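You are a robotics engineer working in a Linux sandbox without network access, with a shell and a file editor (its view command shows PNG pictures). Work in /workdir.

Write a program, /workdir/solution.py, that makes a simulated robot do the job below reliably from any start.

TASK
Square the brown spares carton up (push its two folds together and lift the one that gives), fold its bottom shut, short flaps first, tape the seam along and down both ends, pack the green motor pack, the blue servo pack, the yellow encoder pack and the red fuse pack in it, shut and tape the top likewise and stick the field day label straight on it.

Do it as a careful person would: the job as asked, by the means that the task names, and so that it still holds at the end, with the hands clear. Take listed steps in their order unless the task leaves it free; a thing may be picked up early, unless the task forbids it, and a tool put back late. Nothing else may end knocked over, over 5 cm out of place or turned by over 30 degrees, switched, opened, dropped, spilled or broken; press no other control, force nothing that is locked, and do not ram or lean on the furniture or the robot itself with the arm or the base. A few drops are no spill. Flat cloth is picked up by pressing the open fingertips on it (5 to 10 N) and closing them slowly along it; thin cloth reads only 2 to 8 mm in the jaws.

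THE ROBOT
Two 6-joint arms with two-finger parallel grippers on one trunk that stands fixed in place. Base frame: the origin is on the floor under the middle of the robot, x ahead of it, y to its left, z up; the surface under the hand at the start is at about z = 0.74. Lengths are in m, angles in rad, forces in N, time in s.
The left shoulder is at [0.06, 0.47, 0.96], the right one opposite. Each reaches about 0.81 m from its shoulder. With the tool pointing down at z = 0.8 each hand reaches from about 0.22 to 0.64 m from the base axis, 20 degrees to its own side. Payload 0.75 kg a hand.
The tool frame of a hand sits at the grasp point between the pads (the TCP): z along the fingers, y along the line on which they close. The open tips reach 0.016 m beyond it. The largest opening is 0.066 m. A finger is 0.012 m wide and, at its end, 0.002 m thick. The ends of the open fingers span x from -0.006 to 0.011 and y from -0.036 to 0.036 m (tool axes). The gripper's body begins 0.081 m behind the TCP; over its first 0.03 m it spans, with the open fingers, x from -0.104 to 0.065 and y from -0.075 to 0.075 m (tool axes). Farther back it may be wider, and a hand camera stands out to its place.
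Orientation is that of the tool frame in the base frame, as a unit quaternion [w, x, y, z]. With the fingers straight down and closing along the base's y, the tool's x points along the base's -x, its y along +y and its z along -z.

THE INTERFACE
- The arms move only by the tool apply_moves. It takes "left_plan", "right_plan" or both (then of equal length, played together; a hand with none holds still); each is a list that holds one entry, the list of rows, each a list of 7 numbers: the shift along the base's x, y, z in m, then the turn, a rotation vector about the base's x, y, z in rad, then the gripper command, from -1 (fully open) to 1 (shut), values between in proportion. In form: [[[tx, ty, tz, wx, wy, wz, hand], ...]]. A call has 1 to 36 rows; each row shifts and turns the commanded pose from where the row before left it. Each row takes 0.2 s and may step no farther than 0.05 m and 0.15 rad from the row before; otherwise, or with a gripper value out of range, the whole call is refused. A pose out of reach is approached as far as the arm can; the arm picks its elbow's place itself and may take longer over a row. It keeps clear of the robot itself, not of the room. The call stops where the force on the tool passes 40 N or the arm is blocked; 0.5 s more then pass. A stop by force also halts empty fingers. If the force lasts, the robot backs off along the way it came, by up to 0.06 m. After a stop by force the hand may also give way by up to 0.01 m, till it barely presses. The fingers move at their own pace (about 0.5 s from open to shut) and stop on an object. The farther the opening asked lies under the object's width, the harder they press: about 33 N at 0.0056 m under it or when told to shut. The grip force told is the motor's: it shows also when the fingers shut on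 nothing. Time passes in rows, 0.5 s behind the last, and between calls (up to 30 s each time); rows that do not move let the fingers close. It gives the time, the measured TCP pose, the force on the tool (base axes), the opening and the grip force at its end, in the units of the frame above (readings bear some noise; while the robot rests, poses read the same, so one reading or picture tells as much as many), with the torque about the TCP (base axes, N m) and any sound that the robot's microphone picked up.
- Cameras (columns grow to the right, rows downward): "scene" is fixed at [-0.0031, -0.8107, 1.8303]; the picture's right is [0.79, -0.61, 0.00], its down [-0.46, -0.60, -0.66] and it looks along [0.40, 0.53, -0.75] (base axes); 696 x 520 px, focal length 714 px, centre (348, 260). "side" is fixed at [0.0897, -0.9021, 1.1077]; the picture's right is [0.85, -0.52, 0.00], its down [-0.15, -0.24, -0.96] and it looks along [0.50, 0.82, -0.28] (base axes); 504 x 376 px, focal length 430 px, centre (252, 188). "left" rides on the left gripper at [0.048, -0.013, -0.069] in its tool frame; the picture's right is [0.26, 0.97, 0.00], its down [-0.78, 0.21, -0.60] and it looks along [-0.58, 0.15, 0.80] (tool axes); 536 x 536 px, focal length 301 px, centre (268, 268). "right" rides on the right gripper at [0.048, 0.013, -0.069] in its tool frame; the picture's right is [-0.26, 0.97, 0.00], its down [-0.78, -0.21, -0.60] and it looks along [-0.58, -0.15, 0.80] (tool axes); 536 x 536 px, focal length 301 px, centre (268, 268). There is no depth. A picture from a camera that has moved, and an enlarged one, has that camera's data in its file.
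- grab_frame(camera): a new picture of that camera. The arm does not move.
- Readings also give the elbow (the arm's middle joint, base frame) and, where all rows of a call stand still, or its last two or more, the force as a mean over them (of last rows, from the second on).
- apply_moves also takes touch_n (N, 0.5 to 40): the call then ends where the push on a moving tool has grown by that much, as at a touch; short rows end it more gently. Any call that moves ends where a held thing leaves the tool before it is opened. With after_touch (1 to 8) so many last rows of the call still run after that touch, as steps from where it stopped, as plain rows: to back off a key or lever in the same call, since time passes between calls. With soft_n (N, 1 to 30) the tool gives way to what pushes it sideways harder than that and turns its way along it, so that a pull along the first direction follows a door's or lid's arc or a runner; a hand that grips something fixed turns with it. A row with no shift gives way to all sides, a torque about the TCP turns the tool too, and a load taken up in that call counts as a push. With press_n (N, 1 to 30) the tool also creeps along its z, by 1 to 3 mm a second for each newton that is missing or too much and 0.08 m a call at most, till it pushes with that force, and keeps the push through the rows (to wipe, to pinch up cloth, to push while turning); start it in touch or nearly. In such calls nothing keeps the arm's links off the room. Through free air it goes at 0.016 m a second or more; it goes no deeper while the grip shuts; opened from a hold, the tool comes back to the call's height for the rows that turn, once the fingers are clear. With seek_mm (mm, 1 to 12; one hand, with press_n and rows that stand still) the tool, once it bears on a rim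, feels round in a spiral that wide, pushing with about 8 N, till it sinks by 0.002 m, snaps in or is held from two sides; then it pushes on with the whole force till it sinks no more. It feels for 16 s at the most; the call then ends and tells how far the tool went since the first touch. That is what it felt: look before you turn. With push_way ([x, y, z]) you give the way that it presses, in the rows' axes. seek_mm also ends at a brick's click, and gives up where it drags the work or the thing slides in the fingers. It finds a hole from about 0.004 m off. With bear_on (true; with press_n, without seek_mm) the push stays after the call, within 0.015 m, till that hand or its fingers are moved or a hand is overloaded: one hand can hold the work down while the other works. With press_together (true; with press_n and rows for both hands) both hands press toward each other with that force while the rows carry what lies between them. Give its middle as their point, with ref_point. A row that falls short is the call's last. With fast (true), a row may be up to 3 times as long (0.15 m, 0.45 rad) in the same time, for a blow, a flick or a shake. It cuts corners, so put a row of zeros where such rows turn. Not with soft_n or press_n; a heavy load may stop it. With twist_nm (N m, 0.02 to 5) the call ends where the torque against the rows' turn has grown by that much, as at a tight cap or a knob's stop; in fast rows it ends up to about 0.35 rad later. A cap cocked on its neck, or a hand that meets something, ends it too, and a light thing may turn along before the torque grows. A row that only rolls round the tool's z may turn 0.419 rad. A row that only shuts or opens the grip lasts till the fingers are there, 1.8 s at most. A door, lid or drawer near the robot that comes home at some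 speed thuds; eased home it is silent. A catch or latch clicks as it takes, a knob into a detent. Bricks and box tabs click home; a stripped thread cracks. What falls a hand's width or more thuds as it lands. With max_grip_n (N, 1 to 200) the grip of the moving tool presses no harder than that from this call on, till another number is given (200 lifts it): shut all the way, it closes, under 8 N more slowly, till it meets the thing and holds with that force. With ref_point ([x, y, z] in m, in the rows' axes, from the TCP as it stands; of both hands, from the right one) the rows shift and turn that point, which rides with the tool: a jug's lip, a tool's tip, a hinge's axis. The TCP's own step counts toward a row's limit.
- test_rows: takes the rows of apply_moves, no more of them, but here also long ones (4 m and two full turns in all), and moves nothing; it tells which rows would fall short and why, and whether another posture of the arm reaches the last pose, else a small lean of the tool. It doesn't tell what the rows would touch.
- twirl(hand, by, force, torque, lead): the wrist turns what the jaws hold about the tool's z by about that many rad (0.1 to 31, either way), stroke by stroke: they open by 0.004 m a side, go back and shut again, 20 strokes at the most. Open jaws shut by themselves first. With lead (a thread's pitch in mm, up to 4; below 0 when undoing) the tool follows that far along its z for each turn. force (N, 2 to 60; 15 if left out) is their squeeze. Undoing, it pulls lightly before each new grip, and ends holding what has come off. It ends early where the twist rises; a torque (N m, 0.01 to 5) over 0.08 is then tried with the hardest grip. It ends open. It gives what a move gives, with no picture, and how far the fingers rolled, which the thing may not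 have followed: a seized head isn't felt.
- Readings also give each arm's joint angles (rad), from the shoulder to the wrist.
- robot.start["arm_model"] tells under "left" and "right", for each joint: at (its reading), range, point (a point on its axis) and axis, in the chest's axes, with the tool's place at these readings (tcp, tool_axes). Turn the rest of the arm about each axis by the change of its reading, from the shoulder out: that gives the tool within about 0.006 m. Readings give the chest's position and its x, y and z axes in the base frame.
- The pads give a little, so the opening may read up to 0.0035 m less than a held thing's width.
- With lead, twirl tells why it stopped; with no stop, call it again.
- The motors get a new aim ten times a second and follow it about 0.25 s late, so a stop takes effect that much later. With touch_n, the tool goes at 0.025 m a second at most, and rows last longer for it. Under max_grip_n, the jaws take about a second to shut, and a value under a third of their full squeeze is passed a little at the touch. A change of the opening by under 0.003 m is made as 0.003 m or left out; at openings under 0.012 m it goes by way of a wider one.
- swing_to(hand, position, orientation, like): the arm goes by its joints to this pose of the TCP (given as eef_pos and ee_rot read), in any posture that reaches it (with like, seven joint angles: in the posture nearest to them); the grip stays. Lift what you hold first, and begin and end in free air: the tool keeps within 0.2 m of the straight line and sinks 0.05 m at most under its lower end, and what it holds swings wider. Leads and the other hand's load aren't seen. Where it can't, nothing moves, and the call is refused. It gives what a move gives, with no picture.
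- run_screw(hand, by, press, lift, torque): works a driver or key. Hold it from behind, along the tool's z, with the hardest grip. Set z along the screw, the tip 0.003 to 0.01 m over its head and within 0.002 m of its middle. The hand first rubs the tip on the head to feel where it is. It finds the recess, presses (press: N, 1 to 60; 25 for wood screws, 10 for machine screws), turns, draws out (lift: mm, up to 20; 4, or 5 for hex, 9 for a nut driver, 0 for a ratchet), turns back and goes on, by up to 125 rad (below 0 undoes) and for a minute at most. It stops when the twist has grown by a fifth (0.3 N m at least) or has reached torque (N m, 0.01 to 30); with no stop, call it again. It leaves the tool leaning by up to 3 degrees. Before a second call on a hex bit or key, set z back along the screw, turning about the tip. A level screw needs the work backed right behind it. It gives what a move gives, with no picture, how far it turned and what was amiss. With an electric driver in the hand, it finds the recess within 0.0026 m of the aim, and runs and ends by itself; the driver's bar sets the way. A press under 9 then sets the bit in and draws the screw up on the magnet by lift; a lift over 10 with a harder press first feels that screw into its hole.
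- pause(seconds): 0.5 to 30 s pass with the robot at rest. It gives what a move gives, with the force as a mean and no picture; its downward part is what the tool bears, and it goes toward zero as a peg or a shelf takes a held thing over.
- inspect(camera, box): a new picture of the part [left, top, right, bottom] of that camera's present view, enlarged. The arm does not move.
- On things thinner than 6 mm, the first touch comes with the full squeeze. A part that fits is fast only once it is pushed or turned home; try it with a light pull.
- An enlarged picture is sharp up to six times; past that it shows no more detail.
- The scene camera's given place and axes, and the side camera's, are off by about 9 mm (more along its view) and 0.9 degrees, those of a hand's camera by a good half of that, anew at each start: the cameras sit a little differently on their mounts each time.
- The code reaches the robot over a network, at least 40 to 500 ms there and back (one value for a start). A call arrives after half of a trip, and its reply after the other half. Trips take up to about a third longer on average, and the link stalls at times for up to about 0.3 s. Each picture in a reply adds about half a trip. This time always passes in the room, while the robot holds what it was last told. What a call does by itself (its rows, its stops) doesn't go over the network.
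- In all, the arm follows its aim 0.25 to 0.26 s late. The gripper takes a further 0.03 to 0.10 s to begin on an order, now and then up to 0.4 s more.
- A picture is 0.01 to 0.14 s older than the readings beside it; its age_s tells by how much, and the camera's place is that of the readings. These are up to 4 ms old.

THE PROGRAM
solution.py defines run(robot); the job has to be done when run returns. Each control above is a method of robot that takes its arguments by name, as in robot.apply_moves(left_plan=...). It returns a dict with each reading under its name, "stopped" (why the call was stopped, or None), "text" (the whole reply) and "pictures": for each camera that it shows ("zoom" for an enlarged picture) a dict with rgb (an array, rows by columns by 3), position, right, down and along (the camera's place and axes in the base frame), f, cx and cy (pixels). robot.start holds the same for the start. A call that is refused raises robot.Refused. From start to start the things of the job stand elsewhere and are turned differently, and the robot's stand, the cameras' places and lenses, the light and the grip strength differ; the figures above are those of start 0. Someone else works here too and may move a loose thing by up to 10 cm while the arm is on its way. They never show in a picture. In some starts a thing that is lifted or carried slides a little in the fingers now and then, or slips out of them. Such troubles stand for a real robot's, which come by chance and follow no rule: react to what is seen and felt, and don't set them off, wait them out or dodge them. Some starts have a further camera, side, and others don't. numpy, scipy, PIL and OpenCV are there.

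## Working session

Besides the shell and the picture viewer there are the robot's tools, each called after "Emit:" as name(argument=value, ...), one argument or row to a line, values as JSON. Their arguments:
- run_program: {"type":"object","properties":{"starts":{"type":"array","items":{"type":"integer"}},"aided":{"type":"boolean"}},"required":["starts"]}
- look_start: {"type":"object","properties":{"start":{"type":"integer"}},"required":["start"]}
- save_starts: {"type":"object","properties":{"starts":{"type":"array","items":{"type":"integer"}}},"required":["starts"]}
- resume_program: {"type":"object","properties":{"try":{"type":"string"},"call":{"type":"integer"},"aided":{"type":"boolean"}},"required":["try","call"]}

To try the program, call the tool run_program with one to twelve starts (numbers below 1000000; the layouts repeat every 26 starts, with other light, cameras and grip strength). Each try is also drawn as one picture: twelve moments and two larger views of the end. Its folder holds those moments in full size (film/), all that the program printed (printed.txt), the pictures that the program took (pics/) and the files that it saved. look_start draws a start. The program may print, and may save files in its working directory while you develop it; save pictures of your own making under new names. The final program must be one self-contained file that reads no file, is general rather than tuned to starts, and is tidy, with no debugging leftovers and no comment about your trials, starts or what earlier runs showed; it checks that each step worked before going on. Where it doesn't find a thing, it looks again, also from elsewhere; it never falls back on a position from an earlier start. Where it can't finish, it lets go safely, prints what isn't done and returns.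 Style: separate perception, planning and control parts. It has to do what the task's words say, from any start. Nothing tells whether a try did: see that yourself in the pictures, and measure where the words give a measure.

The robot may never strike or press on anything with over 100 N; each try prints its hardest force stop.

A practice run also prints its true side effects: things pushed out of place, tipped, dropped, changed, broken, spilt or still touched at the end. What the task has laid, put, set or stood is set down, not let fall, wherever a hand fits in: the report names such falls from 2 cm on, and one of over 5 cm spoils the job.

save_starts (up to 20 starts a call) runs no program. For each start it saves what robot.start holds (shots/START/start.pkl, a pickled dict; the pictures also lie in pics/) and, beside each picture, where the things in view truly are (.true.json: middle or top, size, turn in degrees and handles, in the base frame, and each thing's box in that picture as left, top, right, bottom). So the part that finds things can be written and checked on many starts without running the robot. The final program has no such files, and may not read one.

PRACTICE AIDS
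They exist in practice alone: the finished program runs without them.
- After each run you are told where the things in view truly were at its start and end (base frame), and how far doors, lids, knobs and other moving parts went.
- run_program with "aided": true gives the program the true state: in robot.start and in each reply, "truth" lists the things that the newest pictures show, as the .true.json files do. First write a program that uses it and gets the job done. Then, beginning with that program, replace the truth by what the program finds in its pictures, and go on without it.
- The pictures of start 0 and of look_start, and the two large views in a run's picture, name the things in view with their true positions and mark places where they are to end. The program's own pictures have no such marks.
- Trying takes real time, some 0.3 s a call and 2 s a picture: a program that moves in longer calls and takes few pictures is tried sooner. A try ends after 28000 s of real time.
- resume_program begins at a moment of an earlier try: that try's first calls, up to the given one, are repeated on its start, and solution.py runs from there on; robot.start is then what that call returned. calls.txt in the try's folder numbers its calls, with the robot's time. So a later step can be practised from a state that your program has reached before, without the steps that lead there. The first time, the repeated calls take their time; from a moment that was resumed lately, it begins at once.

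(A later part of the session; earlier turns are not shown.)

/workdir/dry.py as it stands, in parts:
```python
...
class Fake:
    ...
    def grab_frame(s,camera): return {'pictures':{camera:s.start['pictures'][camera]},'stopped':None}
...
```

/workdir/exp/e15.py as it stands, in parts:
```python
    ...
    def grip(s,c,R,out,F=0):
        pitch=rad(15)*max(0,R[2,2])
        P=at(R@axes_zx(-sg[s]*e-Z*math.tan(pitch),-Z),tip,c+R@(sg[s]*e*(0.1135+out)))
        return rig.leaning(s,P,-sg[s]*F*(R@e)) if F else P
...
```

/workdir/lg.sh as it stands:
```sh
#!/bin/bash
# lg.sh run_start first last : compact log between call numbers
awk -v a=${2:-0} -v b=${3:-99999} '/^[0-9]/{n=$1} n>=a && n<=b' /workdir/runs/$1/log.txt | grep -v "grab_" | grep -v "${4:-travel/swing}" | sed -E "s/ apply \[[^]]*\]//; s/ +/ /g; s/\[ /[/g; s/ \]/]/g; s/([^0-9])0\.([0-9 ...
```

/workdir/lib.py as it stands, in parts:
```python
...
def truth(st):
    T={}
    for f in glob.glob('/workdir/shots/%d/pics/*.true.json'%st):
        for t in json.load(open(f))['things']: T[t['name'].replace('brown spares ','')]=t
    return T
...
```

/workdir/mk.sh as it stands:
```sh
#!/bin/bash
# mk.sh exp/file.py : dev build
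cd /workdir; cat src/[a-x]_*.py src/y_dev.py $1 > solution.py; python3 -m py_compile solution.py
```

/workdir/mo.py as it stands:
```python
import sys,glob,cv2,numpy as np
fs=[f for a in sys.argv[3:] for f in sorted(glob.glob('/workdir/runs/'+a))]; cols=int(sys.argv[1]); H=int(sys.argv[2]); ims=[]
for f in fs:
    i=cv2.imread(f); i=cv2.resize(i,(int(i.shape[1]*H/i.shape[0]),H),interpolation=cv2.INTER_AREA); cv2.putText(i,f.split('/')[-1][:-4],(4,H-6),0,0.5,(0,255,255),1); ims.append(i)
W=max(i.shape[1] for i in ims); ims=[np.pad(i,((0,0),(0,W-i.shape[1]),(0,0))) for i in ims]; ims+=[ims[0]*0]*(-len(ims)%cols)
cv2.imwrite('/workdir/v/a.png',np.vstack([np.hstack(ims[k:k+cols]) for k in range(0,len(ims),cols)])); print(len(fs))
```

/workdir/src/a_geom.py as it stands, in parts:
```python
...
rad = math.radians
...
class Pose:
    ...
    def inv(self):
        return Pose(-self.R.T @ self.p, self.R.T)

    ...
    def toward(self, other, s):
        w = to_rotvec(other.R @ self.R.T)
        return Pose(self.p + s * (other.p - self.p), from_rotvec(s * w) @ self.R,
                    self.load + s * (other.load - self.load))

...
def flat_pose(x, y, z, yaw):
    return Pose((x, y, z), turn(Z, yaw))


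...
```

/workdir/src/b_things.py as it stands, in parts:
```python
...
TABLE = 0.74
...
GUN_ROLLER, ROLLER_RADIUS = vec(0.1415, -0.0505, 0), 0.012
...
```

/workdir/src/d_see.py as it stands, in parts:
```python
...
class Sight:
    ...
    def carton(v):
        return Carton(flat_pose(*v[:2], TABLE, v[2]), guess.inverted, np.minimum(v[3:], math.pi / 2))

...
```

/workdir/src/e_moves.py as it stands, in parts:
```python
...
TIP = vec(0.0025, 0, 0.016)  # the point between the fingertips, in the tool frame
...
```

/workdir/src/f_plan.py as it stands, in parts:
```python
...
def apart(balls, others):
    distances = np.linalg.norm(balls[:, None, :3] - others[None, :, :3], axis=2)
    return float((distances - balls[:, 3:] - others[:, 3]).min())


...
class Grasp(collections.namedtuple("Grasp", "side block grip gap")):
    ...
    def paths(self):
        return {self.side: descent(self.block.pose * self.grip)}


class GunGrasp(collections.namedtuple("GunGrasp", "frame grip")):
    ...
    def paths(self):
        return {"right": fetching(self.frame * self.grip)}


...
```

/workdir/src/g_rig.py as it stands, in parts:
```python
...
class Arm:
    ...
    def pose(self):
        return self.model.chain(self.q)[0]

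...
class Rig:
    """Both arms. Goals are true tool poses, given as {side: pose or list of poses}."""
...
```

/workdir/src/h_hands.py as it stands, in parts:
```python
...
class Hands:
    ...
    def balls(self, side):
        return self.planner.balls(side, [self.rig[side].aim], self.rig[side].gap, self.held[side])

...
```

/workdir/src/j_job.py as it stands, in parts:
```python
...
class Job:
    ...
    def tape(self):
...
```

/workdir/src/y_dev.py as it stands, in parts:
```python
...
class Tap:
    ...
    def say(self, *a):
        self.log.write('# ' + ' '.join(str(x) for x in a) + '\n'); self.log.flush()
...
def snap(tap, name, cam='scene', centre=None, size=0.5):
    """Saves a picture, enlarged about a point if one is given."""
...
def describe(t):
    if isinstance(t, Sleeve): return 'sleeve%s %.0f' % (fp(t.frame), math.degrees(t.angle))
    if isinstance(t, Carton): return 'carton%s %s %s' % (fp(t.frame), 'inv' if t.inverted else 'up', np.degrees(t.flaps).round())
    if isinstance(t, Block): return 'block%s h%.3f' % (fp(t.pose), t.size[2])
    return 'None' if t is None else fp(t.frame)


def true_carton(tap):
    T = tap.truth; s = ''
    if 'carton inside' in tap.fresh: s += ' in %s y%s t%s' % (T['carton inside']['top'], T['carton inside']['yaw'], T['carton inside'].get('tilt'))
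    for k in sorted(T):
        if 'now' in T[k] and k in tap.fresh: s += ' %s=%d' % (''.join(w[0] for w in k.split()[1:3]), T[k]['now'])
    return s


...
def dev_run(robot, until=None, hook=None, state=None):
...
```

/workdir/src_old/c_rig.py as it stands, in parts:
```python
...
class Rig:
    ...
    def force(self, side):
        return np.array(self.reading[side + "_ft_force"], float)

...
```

View /workdir/v/a.png

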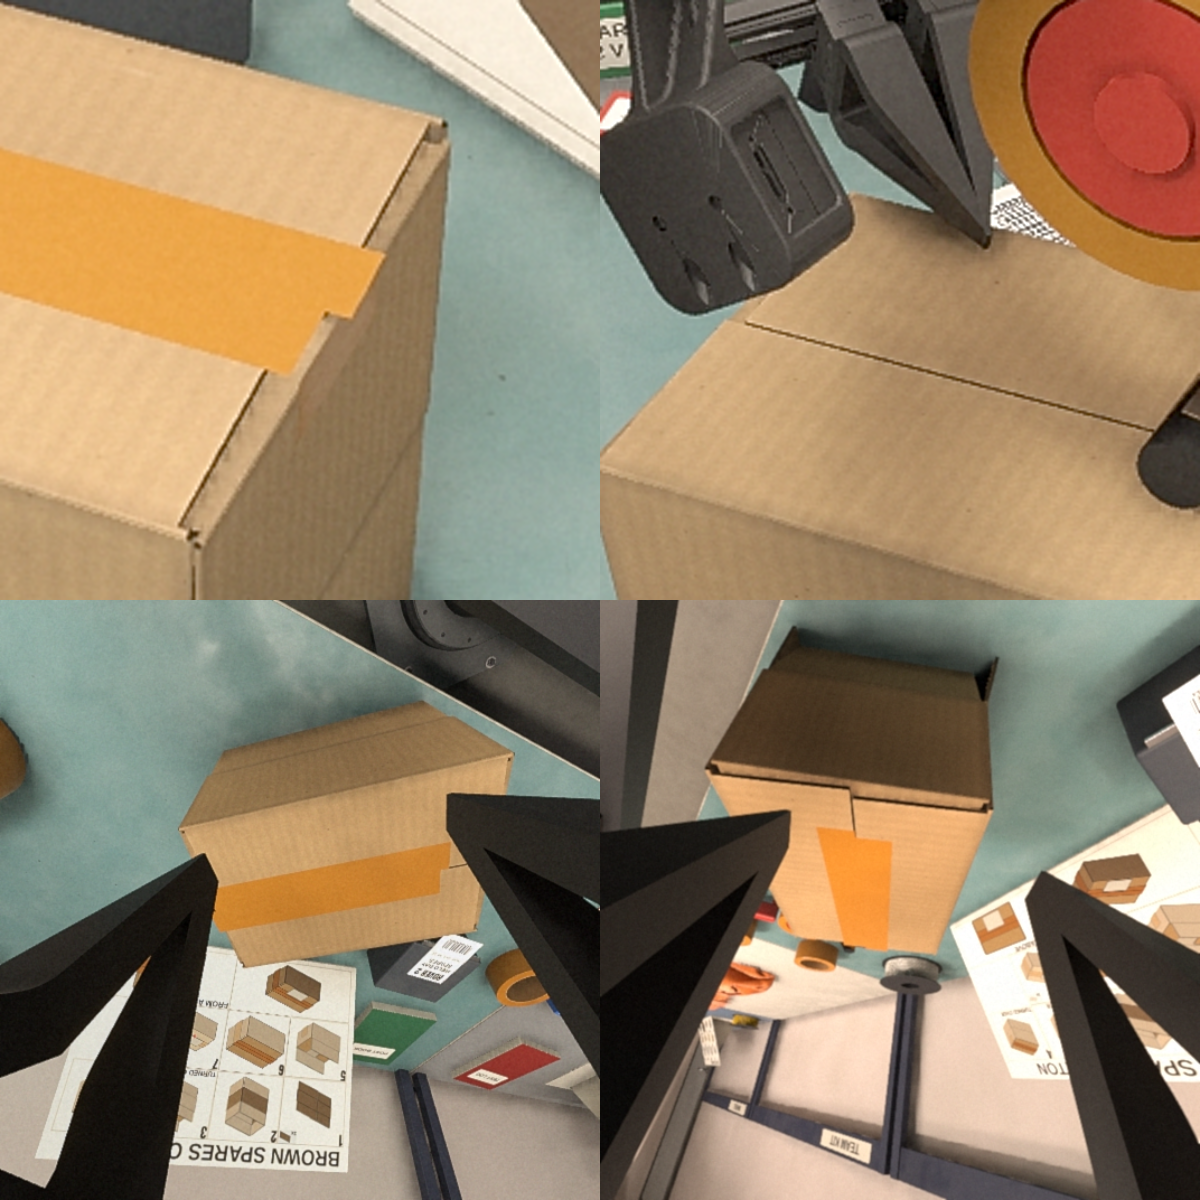

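```bash
cd /workdir; grep -h "TRUE" runs/061_start8/log.txt runs/062_start8/log.txt runs/063_start8/log.txt | cut -c1-200 | tail -14
cat > exp/r.py <<'E'
def hook(job,tap):
    go=Rig.go; rig=job.rig; n=[0]
    def where(tag):
        tap.grab_frame(camera='scene'); T=tap.truth['carton inside']; C=flat_pose(*T['top'][:2],TABLE+0.179,rad(T['yaw']+90))
        l=C.inv()(rig['left'].pose(TIP)); r=C.inv()((rig['right'].pose*job.in_hand[1].grip.inv())(GUN_ROLLER))
        print(tag,tap.n,'C',T['top'][:2],T['yaw'],'ltip',(l*1000).round(),rig['left'].force.round(),'roller',(r*1000).round(),rig['right'].force.round(),len(rig.heard))
    def go2(self,paths,*a):
        who=traceback.extract_stack()[-2].name
        if who=='tape' and 'right' in paths:
            n[0]+=1
            if n[0]==2:
                where('before'); start=self['right'].aim; pts=[start]+paths['right']
                for p,q in zip(pts,pts[1:]):
                    for k in (0.25,0.5,0.75,1):
                        go(self,{'right':p.toward(q,k)},*a); where('run'); snap(tap,'t','scene',job.carton.frame((0,0.05,0.2)),0.45)
                raise SystemExit
        go(self,paths,*a)
    Rig.go=go2
    print(describe(job.carton))
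    try: job.tape()
    except SystemExit: pass
    return True
def run(robot): dev_run(robot, hook=hook, state='063_start8:305')
E
./mk.sh exp/r.py
```

```text
# find_sleeve  sleeve(0.365 -0.215 -36.2) 2 0.1s TRUE in [0.336, -0.249, 0.819] y-35.0 tNone bb=0 bw=178 fb=0 ft=0 lb=0 lt=0 lw=2 rb=0
# find_sleeve  sleeve(0.368 -0.172 -61.4) 2 0.1s TRUE in [0.326, -0.192, 0.819] y-61.0 tNone bb=0 bw=178 fb=0 ft=0 lb=0 lt=0 lw=2 rb=0
# find_sleeve  sleeve(0.339 -0.140 -87.9) 2 0.2s TRUE in [0.293, -0.141, 0.818] y-87.0 tNone bb=0 bw=178 fb=0 ft=0 lb=0 lt=0 lw=2 rb=0 rw=2
# find_sleeve  sleeve(0.339 -0.140 -87.9) 2 0.1s TRUE in [0.293, -0.141, 0.818] y-87.0 tNone bb=0 bw=178 fb=0 ft=0 lb=0 lt=0 lw=2 rb=0 rw=2
# find_sleeve  sleeve(0.339 -0.140 -87.9) 2 0.1s TRUE in [0.293, -0.141, 0.818] y-87.0 tNone bb=0 bw=178 fb=0 ft=0 lb=0 lt=0 lw=2 rb=0 rw=2
# find_sleeve  sleeve(0.339 -0.141 -87.9) 2 0.1s TRUE in [0.293, -0.141, 0.818] y-87.0 tNone bb=0 bw=178 fb=0 ft=0 lb=0 lt=0 lw=2 rb=0 rw=2
# find_sleeve  sleeve(0.339 -0.141 -88.0) 2 0.1s TRUE in [0.293, -0.141, 0.818] y-87.0 tNone bb=0 bw=178 fb=0 ft=0 lb=0 lt=0 lw=2 rb=0 rw=2
# find_sleeve  sleeve(0.339 -0.136 -88.0) 2 0.1s TRUE in [0.293, -0.136, 0.818] y-87.0 tNone bb=0 bw=178 fb=0 ft=0 lb=0 lt=0 lw=2 rb=0 rw=2
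# find_sleeve  sleeve(0.339 -0.141 -88.0) 2 0.1s TRUE in [0.293, -0.141, 0.818] y-87.0 tNone bb=0 bt=0 bw=178 fb=0 ft=0 lb=0 lt=0 lw=2 rb=0
# find_sleeve  sleeve(0.317 -0.139 -102.3) 95 0.1s TRUE in [0.272, -0.128, 0.818] y-101.0 tNone bb=0 bt=-9 bw=85 lb=0 lt=13 lw=94 rb=0 rt=0 rw=94
# find_carton  carton(0.370 -0.203 25.6) inv [23.  6. -0. -1.] 0.1s TRUE in [0.365, -0.192, 0.911] y-64.0 tNone bb=0 bw=92 fb=-1 ft=1 lb=0 lt=13 lw=87 rb=0 rw=87
# find_carton  carton(0.371 -0.201 27.4) inv [90. 90. -1. -1.] 0.1s TRUE in [0.366, -0.191, 0.911] y-62.0 tNone bb=0 bw=91 fb=-1 ft=-1 lb=80 lt=13 lw=88 rb=84 rw=88
# find_carton  carton(0.372 -0.204 26.7) inv [90. 90.  0. -3.] 0.1s TRUE in [0.366, -0.194, 0.911] y-63.0 tNone bb=0 bw=92 fb=-1 ft=0 lb=89 lt=13 lw=87 rb=93 rw=87
# find_carton  carton(0.376 -0.201 34.7) inv [84. 78. 43. 58.] 0.1s TRUE in [0.373, -0.191, 0.911] y-53.0 tNone bb=53 bt=-7 bw=92 fb=52 lb=89 lt=13 lw=87 rb=93 rw=87
```

Emit:
resume_program(
  try="063_start8",
  call=305,
  aided=true,
)

```text
start 8: the program ran to its end; ended at 661 s after 43 calls; force stops 0; side effects: sp carton back is still touched; sp gun is still touched; picture: runs/068_start8/film.png
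truly, at the start (base frame, m): brown spares carton middle [0.383, -0.287, 0.742], turned -7.0 degrees; green motor pack middle [0.329, 0.038, 0.76], turned -167.0 degrees; brown spares carton inside top [0.377, -0.331, 0.818], turned -7.0 degrees; blue servo pack middle [0.58, -0.101, 0.757], turned 53.0 degrees; yellow encoder pack middle [0.421, -0.121, 0.759], turned 109.0 degrees; red fuse pack middle [0.402, 0.117, 0.752], turned 161.0 degrees; field day label middle [0.501, 0.013, 0.815], turned -90.0 degrees; brown spares carton left bottom flap middle [0.337, -0.367, 0.748], turned to 0.0 degrees (shut 90.0, open 0.0); brown spares carton front bottom flap middle [0.371, -0.375, 0.742], turned to 0.0 degrees (shut 90.0, open 0.0); brown spares carton left wall middle [0.348, -0.282, 0.748], turned to 2.0 degrees (shut 90.0, open 0.0); brown spares carton back bottom flap middle [0.52, -0.394, 0.751], turned to 0.0 degrees (shut 90.0, open 0.0); brown spares carton back wall middle [0.532, -0.306, 0.751], turned to 178.0 degrees (shut 90.0, open 0.0); brown spares carton left top flap middle [0.359, -0.198, 0.748], turned to 0.0 degrees (shut 90.0, open 0.0); brown spares carton right bottom flap middle [0.555, -0.395, 0.744], turned to -0.0 degrees (shut 90.0, open 0.0); brown spares carton front top flap middle [0.394, -0.199, 0.742], turned to 0.0 degrees (shut 90.0, open 0.0); red tape gun middle [0.433, -0.629, 0.769], turned 15.0 degrees
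truly, at the end (base frame, m): brown spares carton middle [0.297, -0.249, 0.866], turned -53.0 degrees; brown spares carton inside top [0.359, -0.202, 0.91], turned -53.0 degrees; blue servo pack middle [0.556, 0.387, 0.757], turned 171.0 degrees; yellow encoder pack middle [0.296, 0.302, 0.759], turned 100.0 degrees; red fuse pack middle [0.395, 0.244, 0.752], turned -42.0 degrees; field day label middle [0.501, 0.013, 0.815], turned -90.0 degrees; red tape gun middle [0.265, -0.036, 1.04], turned -56.0 degrees; brown spares carton back wall middle [0.423, -0.161, 0.865], turned to 92.5 degrees (shut 90.0, open 0.0); brown spares carton back bottom flap middle [0.393, -0.184, 0.915], turned to 90.4 degrees (shut 90.0, open 0.0); brown spares carton left bottom flap middle [0.315, -0.147, 0.912], turned to 90.8 degrees (shut 90.0, open 0.0); brown spares carton left wall middle [0.293, -0.116, 0.865], turned to 87.5 degrees (shut 90.0, open 0.0); brown spares carton back top flap middle [0.43, -0.156, 0.777], turned to -14.8 degrees (shut 90.0, open 0.0); brown spares carton front bottom flap middle [0.328, -0.225, 0.917], turned to 90.2 degrees (shut 90.0, open 0.0); brown spares carton right bottom flap middle [0.406, -0.263, 0.91], turned to 93.0 degrees (shut 90.0, open 0.0); brown spares carton right wall middle [0.428, -0.294, 0.866], turned to 87.5 degrees (shut 90.0, open 0.0); brown spares carton front top flap middle [0.296, -0.249, 0.778], turned to 0.3 degrees (shut 90.0, open 0.0)
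truly, parts that move: brown spares carton left bottom flap turns from 90 (shut) to 0 (open) degrees: 0 at the start, 0 to 91 on the way, 90.8 at the end; brown spares carton front bottom flap turns from 90 (shut) to 0 (open) degrees: 0 at the start, 0 to 90.4 on the way, 90.2 at the end; brown spares carton left wall turns from 90 (shut) to 0 (open) degrees: 2 at the start, 2 to 87.5 on the way, 87.5 at the end; brown spares carton back bottom flap turns from 90 (shut) to 0 (open) degrees: 0 at the start, 0 to 90.4 on the way, 90.4 at the end; brown spares carton back wall turns from 90 (shut) to 0 (open) degrees: 178 at the start, 92.5 to 178 on the way, 92.5 at the end; brown spares carton left top flap turns from 90 (shut) to 0 (open) degrees: 0 at the start, 0 to 13.8 on the way, 13.8 at the end; brown spares carton right bottom flap turns from 90 (shut) to 0 (open) degrees: -0 at the start, -0 to 93 on the way, 93 at the end; brown spares carton front top flap turns from 90 (shut) to 0 (open) degrees: 0 at the start, 0 to 2.1 on the way, 0.3 at the end
carton(0.376 -0.201 34.7) inv [84. 78. 43. 58.]
before 324 C [0.371, -0.193] -53.0 ltip [62. 39.  6.] [ 2. -2. 24.] roller [ -4. -67.  10.] [-0. -2.  5.] 1
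run 326 C [0.371, -0.193] -53.0 ltip [62. 39.  6.] [ 2. -3. 27.] roller [ -3. -47.  10.] [ 0. -4.  4.] 2
run 329 C [0.37, -0.193] -53.0 ltip [63. 38.  6.] [-0.  0. 26.] roller [ -0. -25.   9.] [-0. -3.  5.] 3
run 332 C [0.37, -0.193] -53.0 ltip [62. 38.  6.] [ 0.  1. 26.] roller [-0. -0.  8.] [-0. -3.  5.] 4
run 335 C [0.359, -0.202] -53.0 ltip [ 80.  51. -48.] [ 1. -1.  1.] roller [16. 27.  7.] [ 0. -3.  3.] 5
run 338 C [0.359, -0.202] -53.0 ltip [ 80.  52. -50.] [-1. -1.  1.] roller [16. 41.  6.] [ 1. -4.  2.] 5
run 341 C [0.359, -0.202] -53.0 ltip [ 80.  52. -50.] [ 1. -0.  1.] roller [18. 56.  5.] [ 1. -4.  3.] 5
run 344 C [0.359, -0.202] -53.0 ltip [ 80.  53. -52.] [-0.  0.  1.] roller [19. 72.  4.] [ 1. -4.  4.] 5
run 347 C [0.359, -0.202] -53.0 ltip [ 80.  53. -52.] [ 1. -0.  1.] roller [20. 88.  3.] [ 2. -4.  2.] 5
```

```bash
cd /workdir; python3 mo.py 2 520 "068_start8/s_33[0-9]_t.png"; grep -n "bt=" runs/068_start8/log.txt | head
```

```text
4
```

View /workdir/v/a.png

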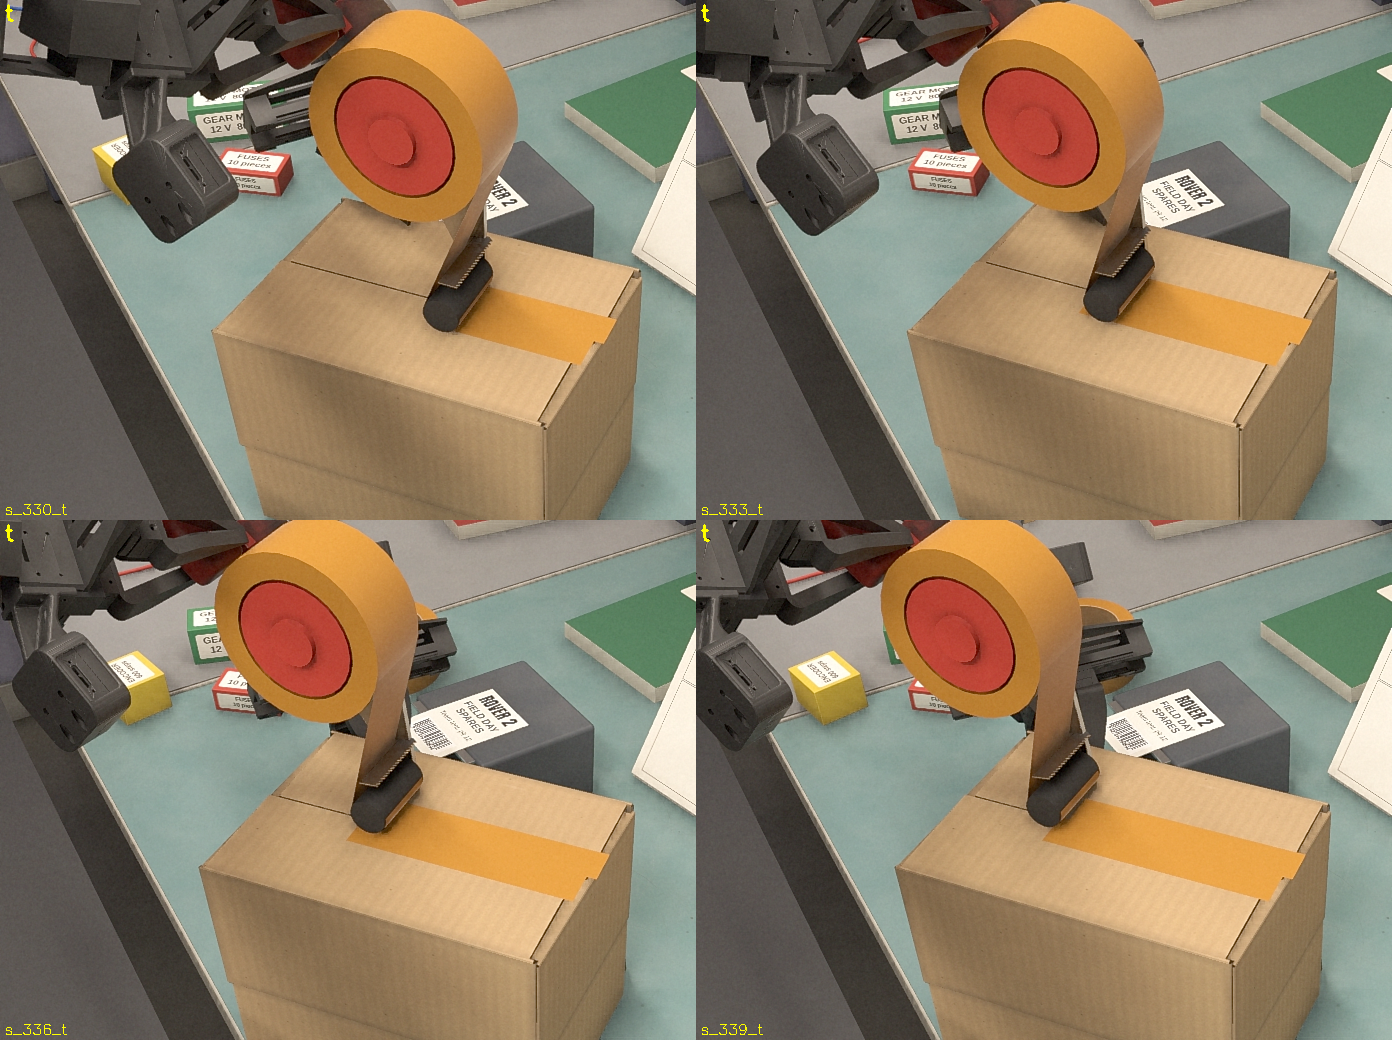

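```bash
cd /workdir; sed -n 1,140p src/f_plan.py
```

```text
# ======================================================================
# Planning: room, reach and places. A margin of 1 is ample; under 0 a move can't be made.
# ======================================================================

SAFE_LEVEL = TABLE + 0.32
STAND = Block.spanning(Pose(), (-0.3, 0.17), (-0.7, 0.7), (0, 0.85))
GIVE = 0.004  # m by which a hand aims beyond its place for each newton that it exerts

# Balls (x, y, z, radius) that cover a shut finger and the rest of a hand, in the tool frame.
FINGER_BALLS = np.array([(0.002, 0.001, 0.012, 0.004), (0, 0.005, -0.005, 0.008), (0, 0.01, -0.028, 0.015),
                         (0, 0.014, -0.055, 0.022)])
HAND_BALLS = np.array([(0, -0.055, -0.095, 0.022), (0, 0, -0.095, 0.03), (0, 0.055, -0.095, 0.022), (0, 0, -0.14, 0.04),
                       (0, 0, -0.2, 0.04), (0.05, 0, -0.08, 0.026), (-0.08, 0, -0.125, 0.03)])


def outline(*things):
    """Tiny balls all over things."""
    points = np.concatenate([block.surface() for thing in things for block in thing.blocks()])
    return np.column_stack([points, np.full(len(points), 0.001)])


def swept(balls, poses):
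    return np.concatenate([np.column_stack([pose(balls[:, :3]), balls[:, 3]]) for pose in poses])


def apart(balls, others):
    distances = np.linalg.norm(balls[:, None, :3] - others[None, :, :3], axis=2)
    return float((distances - balls[:, 3:] - others[:, 3]).min())


def distance_from(block, balls):
    """How far a block is from the nearest of the balls."""
    return float((block.distance(balls[:, :3]) - balls[:, 3]).min())


def choose(options, margins, purpose):
    """Of (cost, option) pairs, the option whose least margin is best for its cost."""
    best, choice = -math.inf, None
    for cost, option in sorted(options, key=lambda pair: pair[0]):
        least = 1.0
        if least - cost <= best:
            break
        for margin in margins(option):
            least = min(least, margin)
            if least <= max(0.0, best + cost):
                break
        else:
            best, choice = least - cost, option
    if choice is None:
        raise Trouble("there is no room or no reach to " + purpose)
    return choice


def places(xs, ys, yaws):
    """Frames on the table, on a grid given by (first, last, step) three times; the turn is in degrees."""
    ranges = [np.arange(first, last + step / 2, step) for first, last, step in (xs, ys, yaws)]
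    return [flat_pose(x, y, TABLE, rad(yaw)) for x, y, yaw in itertools.product(*ranges)]


def effort(a, b):
    """The cost of moving a thing between two frames."""
    return norm((b.p - a.p)[:2]) + 0.2 * abs(wrap(b.yaw - a.yaw))


Move = collections.namedtuple("Move", "paths gap")  # each hand's waypoints, and the jaws' gap


class Grasp(collections.namedtuple("Grasp", "side block grip gap")):
    """A hand's move onto a pack; the grip is its pose in the frame of the pack's block."""

    @property
    def paths(self):
        return {self.side: descent(self.block.pose * self.grip)}


class GunGrasp(collections.namedtuple("GunGrasp", "frame grip")):
    """The right hand's move onto the lying gun, whose frame this is."""

    side, gap = "right", 0.052

    @property
    def paths(self):
        return {"right": fetching(self.frame * self.grip)}


class Labelling(collections.namedtuple("Labelling", "side label flip skew place tilt")):
    """A hand's move onto the label, with its grip, the label's place on the carton and the other hand's lean there."""

    gap = 0.03

    @property
    def paths(self):
        return {self.side: peeling(self.label, self.flip, self.skew)}


class World:
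    """What is known to stand where."""

    def __init__(self, edge, things, clutter_points):
        self.edge, self.things, self.clutter = edge, things, cKDTree(clutter_points)
        self.lifted = None  # the name of a thing that a hand has taken from its place

    def but(self, name, thing):
        """The world as it would be with a thing elsewhere."""
        other = copy.copy(self)
        other.things = {**self.things, name: thing}
        return other

    def clearance(self, balls, without=()):
        points = balls[:, :3]
        distance = self.clutter.query(points, distance_upper_bound=0.12)[0] - 0.004
        blocks = [block for name, thing in self.things.items() if name not in (*without, self.lifted)
                  for block in thing.blocks()]
        for block in blocks + [STAND]:
            distance = np.minimum(distance, block.distance(points))
        return float((distance - balls[:, 3]).min())

    def room(self, balls, without=()):
        over_table = 1.0 if "table" in without else (balls[:, 2] - balls[:, 3] - TABLE).min() / 0.005
        return min(over_table, (self.clearance(balls, without) - 0.003) / 0.022)


class Planner:
    def __init__(self, models, world):
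        self.models, self.world = models, world

    def with_carton(self, carton):
        return Planner(self.models, self.world.but("carton", carton))

    def balls(self, side, poses, gap, held=None):
        """Balls that cover a hand, what it holds (balls in the tool frame) and its forearm, at all these poses."""
        model, finger = self.models[side], FINGER_BALLS + (0, gap / 2, 0, 0)
        hand = np.concatenate([finger, finger * (1, -1, 1, 1), HAND_BALLS] + ([] if held is None else [held]))
        wrists = np.array([pose.p - model.hand * pose.R[:, 2] for pose in poses])
        elbows = model.elbows(wrists)
        forearm = np.concatenate([wrists + k * (elbows - wrists) for k in (0.2, 0.4, 0.6, 0.8, 1.0)])
        return np.concatenate([swept(hand, poses), np.column_stack([forearm, np.full(len(forearm), 0.035)])])
```

```bash
cd /workdir; cat > exp/r.py <<'E'
def hook(job,tap):
    go=Rig.go; rig=job.rig; n=[0]; C=flat_pose(0.371,-0.193,TABLE+0.179,rad(37))
    def where(tag):
        l=C.inv()(rig['left'].pose(TIP)); r=C.inv()((rig['right'].pose*job.in_hand[1].grip.inv())(GUN_ROLLER))
        print(tag,tap.n,'ltip',(l*1000).round(1),(C.R.T@rig['left'].force).round(),'roller',(r*1000).round(),(C.R.T@rig['right'].force).round(),'apart %.3f'%apart(job.hands.balls('left'),job.hands.balls('right')))
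    def go2(self,paths,*a):
        who=traceback.extract_stack()[-2].name
        if who=='tape' and 'right' in paths:
            n[0]+=1
            if n[0]==2:
                where('before'); p=self['right'].aim; q=paths['right'][0]
                for k in (0.5,0.65,0.7,0.75,0.8,0.85,0.9,0.95,1):
                    go(self,{'right':p.toward(q,k)},*a); where('run')
                    if k in (0.75,0.85,0.95): snap(tap,'l','left'); tap.say(true_carton(tap))
                raise SystemExit
        go(self,paths,*a)
    Rig.go=go2
    try: job.tape()
    except SystemExit: pass
    return True
def run(robot): dev_run(robot, hook=hook, state='063_start8:305')
E
./mk.sh exp/r.py
```

```text
(no output)
```

Emit:
resume_program(
  try="063_start8",
  call=305,
  aided=true,
)

```text
start 8: the program ran to its end; ended at 651 s after 30 calls; force stops 0; side effects: sp carton back is still touched; sp gun is still touched; picture: runs/069_start8/film.png
truly, at the start (base frame, m): brown spares carton middle [0.383, -0.287, 0.742], turned -7.0 degrees; green motor pack middle [0.329, 0.038, 0.76], turned -167.0 degrees; brown spares carton inside top [0.377, -0.331, 0.818], turned -7.0 degrees; blue servo pack middle [0.58, -0.101, 0.757], turned 53.0 degrees; yellow encoder pack middle [0.421, -0.121, 0.759], turned 109.0 degrees; red fuse pack middle [0.402, 0.117, 0.752], turned 161.0 degrees; field day label middle [0.501, 0.013, 0.815], turned -90.0 degrees; brown spares carton left bottom flap middle [0.337, -0.367, 0.748], turned to 0.0 degrees (shut 90.0, open 0.0); brown spares carton front bottom flap middle [0.371, -0.375, 0.742], turned to 0.0 degrees (shut 90.0, open 0.0); brown spares carton left wall middle [0.348, -0.282, 0.748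], turned to 2.0 degrees (shut 90.0, open 0.0); brown spares carton back bottom flap middle [0.52, -0.394, 0.751], turned to 0.0 degrees (shut 90.0, open 0.0); brown spares carton back wall middle [0.532, -0.306, 0.751], turned to 178.0 degrees (shut 90.0, open 0.0); brown spares carton left top flap middle [0.359, -0.198, 0.748], turned to 0.0 degrees (shut 90.0, open 0.0); brown spares carton right bottom flap middle [0.555, -0.395, 0.744], turned to -0.0 degrees (shut 90.0, open 0.0); brown spares carton front top flap middle [0.394, -0.199, 0.742], turned to 0.0 degrees (shut 90.0, open 0.0); red tape gun middle [0.433, -0.629, 0.769], turned 15.0 degrees
truly, at the end (base frame, m): brown spares carton middle [0.296, -0.249, 0.866], turned -53.0 degrees; green motor pack middle [0.419, 0.342, 0.76], turned -19.0 degrees; brown spares carton inside top [0.358, -0.203, 0.91], turned -53.0 degrees; yellow encoder pack middle [0.296, 0.302, 0.759], turned 100.0 degrees; red fuse pack middle [0.395, 0.244, 0.752], turned -42.0 degrees; field day label middle [0.501, 0.013, 0.815], turned -90.0 degrees; red tape gun middle [0.315, -0.11, 1.064], turned -56.0 degrees; brown spares carton back wall middle [0.423, -0.162, 0.865], turned to 92.5 degrees (shut 90.0, open 0.0); brown spares carton back bottom flap middle [0.393, -0.184, 0.915], turned to 90.4 degrees (shut 90.0, open 0.0); brown spares carton left bottom flap middle [0.315, -0.147, 0.912], turned to 90.8 degrees (shut 90.0, open 0.0); brown spares carton left wall middle [0.292, -0.116, 0.866], turned to 87.5 degrees (shut 90.0, open 0.0); brown spares carton back top flap middle [0.43, -0.157, 0.777], turned to -14.5 degrees (shut 90.0, open 0.0); brown spares carton front bottom flap middle [0.327, -0.226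, 0.916], turned to 90.3 degrees (shut 90.0, open 0.0); brown spares carton right bottom flap middle [0.406, -0.263, 0.91], turned to 93.0 degrees (shut 90.0, open 0.0); brown spares carton right wall middle [0.427, -0.295, 0.866], turned to 87.5 degrees (shut 90.0, open 0.0); brown spares carton front top flap middle [0.296, -0.249, 0.778], turned to 0.7 degrees (shut 90.0, open 0.0)
truly, parts that move: brown spares carton left bottom flap turns from 90 (shut) to 0 (open) degrees: 0 at the start, 0 to 91 on the way, 90.8 at the end; brown spares carton front bottom flap turns from 90 (shut) to 0 (open) degrees: 0 at the start, 0 to 90.4 on the way, 90.3 at the end; brown spares carton left wall turns from 90 (shut) to 0 (open) degrees: 2 at the start, 2 to 87.5 on the way, 87.5 at the end; brown spares carton back bottom flap turns from 90 (shut) to 0 (open) degrees: 0 at the start, 0 to 90.4 on the way, 90.4 at the end; brown spares carton back wall turns from 90 (shut) to 0 (open) degrees: 178 at the start, 92.5 to 178 on the way, 92.5 at the end; brown spares carton left top flap turns from 90 (shut) to 0 (open) degrees: 0 at the start, 0 to 13.8 on the way, 13.8 at the end; brown spares carton right bottom flap turns from 90 (shut) to 0 (open) degrees: -0 at the start, -0 to 93 on the way, 93 at the end; brown spares carton front top flap turns from 90 (shut) to 0 (open) degrees: 0 at the start, 0 to 2.1 on the way, 0.7 at the end
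before 323 ltip [61.9 38.6  6. ] [ 0. -1. 24.] roller [ -3. -66.  10.] [-1. -2.  4.] apart 0.081
run 324 ltip [61.8 38.6  5. ] [ 1. -0. 27.] roller [ -2. -19.  10.] [-2. -3.  4.] apart 0.043
run 325 ltip [61.8 38.6  5. ] [ 0.  1. 26.] roller [-1. -5.  9.] [-2. -3.  3.] apart 0.037
run 326 ltip [61.7 38.5  5.3] [ 0. -0. 26.] roller [-1. -1.  9.] [-2. -3.  2.] apart 0.034
run 327 ltip [61.5 38.6  5.3] [ 0.  0. 26.] roller [-0.  4.  9.] [-2. -3.  2.] apart 0.031
run 329 ltip [61.5 38.6  5.3] [-0.  0. 24.] roller [-1. 10.  9.] [-2. -2.  2.] apart 0.029
run 330 ltip [61.5 38.6  5.3] [ 0. -0. 25.] roller [-0. 15.  9.] [-3. -2.  3.] apart 0.027
run 332 ltip [61.5 39.   4.4] [ 1. -0. 25.] roller [-1. 20.  9.] [-2. -3.  3.] apart 0.026
run 333 ltip [61.5 39.   4.4] [-0.  0. 26.] roller [-0. 25.  8.] [-2. -2.  3.] apart 0.026
run 335 ltip [ 65.6  45.  -27. ] [ 1. -1. -1.] roller [-0. 33.  8.] [-1. -3.  2.] apart 0.026
```

```bash
cd /workdir; python3 mo.py 3 520 "069_start8/s_*.png"; grep "^# " runs/069_start8/log.txt | tail -5; tail -8 runs/069_start8/log.txt | cut -c1-250
```

```text
3
# find_held_gun  (0.453 -0.300 -63.2) 0.2s 
#  bb=90 bt=-9 bw=92 fb=90 ft=2 lb=90 lw=87 rb=93 rw=87
#  bb=90 bt=-10 bw=92 fb=90 ft=2 lb=90 lw=87 rb=93 rw=87
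#  bb=90 bt=-12 bw=92 fb=90 ft=2 lb=90 lw=87 rb=93 rw=87
330 apply [('r', 1)] t=646.0 hook/tape/go2 |r p[ 0.313 -0.098  1.081] e[ 2  0 -3] f[-1 -4  3] g22
331 grab_ {'camera': 'left'} t=646.0 tape/go2/snap
#  bb=90 bt=-10 bw=92 fb=90 ft=2 lb=90 lw=87 rb=93 rw=87
332 apply [('r', 1)] t=647.6 hook/tape/go2 |r p[ 0.309 -0.093  1.081] e[ 1 -1 -2] f[ 0 -4  3] g22 || heard: rip
333 apply [('r', 1)] t=648.7 hook/tape/go2 |r p[ 0.306 -0.087  1.079] e[ 2  0 -3] f[ 0 -3  3] g22
334 grab_ {'camera': 'left'} t=648.7 tape/go2/snap
#  bb=90 bt=-12 bw=92 fb=90 ft=2 lb=90 lw=87 rb=93 rw=87
335 apply [('r', 1)] t=650.4 hook/tape/go2 |r p[ 0.3   -0.08   1.077] e[ 0  2 -4] f[ 0 -3  2] g22
```

View /workdir/v/a.png

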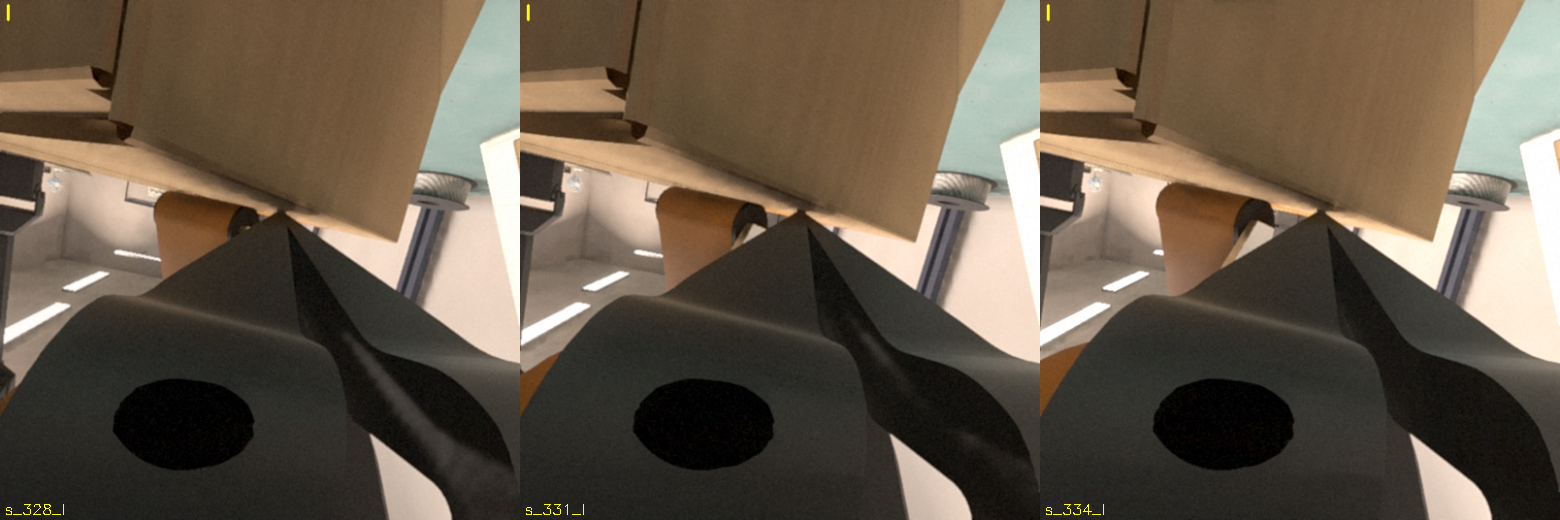

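```bash
cd /workdir; grep -n "STEP" runs/06[123]_start8/log.txt; ./lg.sh 062_start8 225 262 | cut -c1-200; ls runs/062_start8 runs/062_start8/film
```

```text
runs/061_start8/log.txt:1:# STEP 0 finding the things 0
runs/061_start8/log.txt:57:# STEP 1 making room 48
runs/061_start8/log.txt:228:# STEP 2 squaring the carton up 204
runs/062_start8/log.txt:1:# STEP 2 squaring the carton up 204
runs/062_start8/log.txt:34:# STEP 3 standing it bottom up 234
runs/062_start8/log.txt:58:# STEP 4 folding its bottom shut 256
runs/063_start8/log.txt:1:# STEP 4 folding its bottom shut 256
runs/063_start8/log.txt:42:# STEP 5 taping its bottom 294
225 414s attempt/square/raise_walls |l p[.332 .129 .895] e[0 -1 1] f[3 -2 -2] g0
226 417s attempt/square/raise_walls |r p[.355 -.159 .868] e[14 -14 10] f[-8 -20 30] g0
227 pause {'seconds': 8} 426s square/raise_walls/pause |l p[.33 .13 .896] e[-2 1 2] f[2 -2 -2] g0 |r p[.355 -.155 .868] e[14 -10 10] f[-4 -15 28] g0
228 431s attempt/square/raise_walls |r p[.346 -.263 .988] e[1 -1 0] f[0 0 -2] g0
230 436s begin/travel/set_jaws |l p[.247 .056 1.048] e[-1 0 2] f[1 -2 -1] g66
233 441s begin/travel/set_jaws |r p[.225 -.279 1.083] e[1 -1 2] f[1 1 -1] g66
# find_sleeve sleeve(.317 -.139 -102.3) 95 .1s TRUE in [.272, -.128, .818] y-101.0 tNone bb=0 bt=-9 bw=85 lb=0 lt=13 lw=94 rb=0 rt=0 rw=94
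# STEP 3 standing it bottom up 234
238 449s begin/travel/set_jaws |l p[.353 .033 .993] e[0 1 -1] f[0 -1 1] g45
240 455s begin/travel/set_jaws |r p[.286 -.299 .989] e[0 -1 -3] f[1 0 2] g45
244 459s stand/carry/reach |l p[.348 .015 .835] e[-1 0 1] f[-3 3 3] g45 |r p[.29 -.281 .832] e[0 -1 0] f[-1 -1 2] g45
245 461s attempt/stand/carry |l p[.346 -.006 .827] e[2 1 3] f[0 12 2] g45 |r p[.298 -.261 .823] e[4 -2 1] f[-3 -11 -2] g45
246 468s attempt/stand/carry |l p[.319 -.082 .902] e[0 0 0] f[-5 10 1] g45 |r p[.425 -.32 .901] e[0 -3 1] f[0 -7 2] g45
247 470s attempt/stand/carry |l p[.319 -.082 .869] e[1 -1 4] f[-7 13 2] g45 |r p[.426 -.32 .868] e[1 -3 4] f[2 -8 7] g46
248 474s attempt/stand/carry |l p[.302 -.045 1.037] e[0 0 -1] f[0 0 -3] g45 |r p[.442 -.356 1.035] e[0 -2 -1] f[0 1 -2] g45
252 481s begin/travel/set_jaws |l p[.261 .033 1.115] e[-2 1 2] f[-1 1 -2] g66
255 487s begin/travel/set_jaws |r p[.236 -.318 1.191] e[0 -2 2] f[2 1 0] g66
# find_carton carton(.370 -.203 25.6) inv [23. 6. -0. -1.] .1s TRUE in [.365, -.192, .911] y-64.0 tNone bb=0 bw=92 fb=-1 ft=1 lb=0 lt=13 lw=87 rb=0 rw=87
# STEP 4 folding its bottom shut 256
258 491s begin/travel/set_jaws |l p[.307 -.076 1.059] e[-1 -1 0] f[-2 3 -1] g20
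260 495s begin/travel/set_jaws |r p[.433 -.331 1.06] e[2 0 1] f[-4 0 -1] g20
runs/062_start8:
calls.txt
f_208_find_sleeve.pkl
f_234_find_sleeve.pkl
f_256_find_carton.pkl
f_275_find_carton.pkl
film
film.png
log.txt
pics
printed.txt
solution.py
state_02_204.pkl
state_02_208.pkl
state_03_234.pkl
state_04_256.pkl
state_04_275.pkl

runs/062_start8/film:
00_0s.png
01_23s.png
02_46s.png
03_73s.png
04_125s.png
05_164s.png
06_206s.png
07_257s.png
08_326s.png
09_393s.png
10_481s.png
11_549s.png
```

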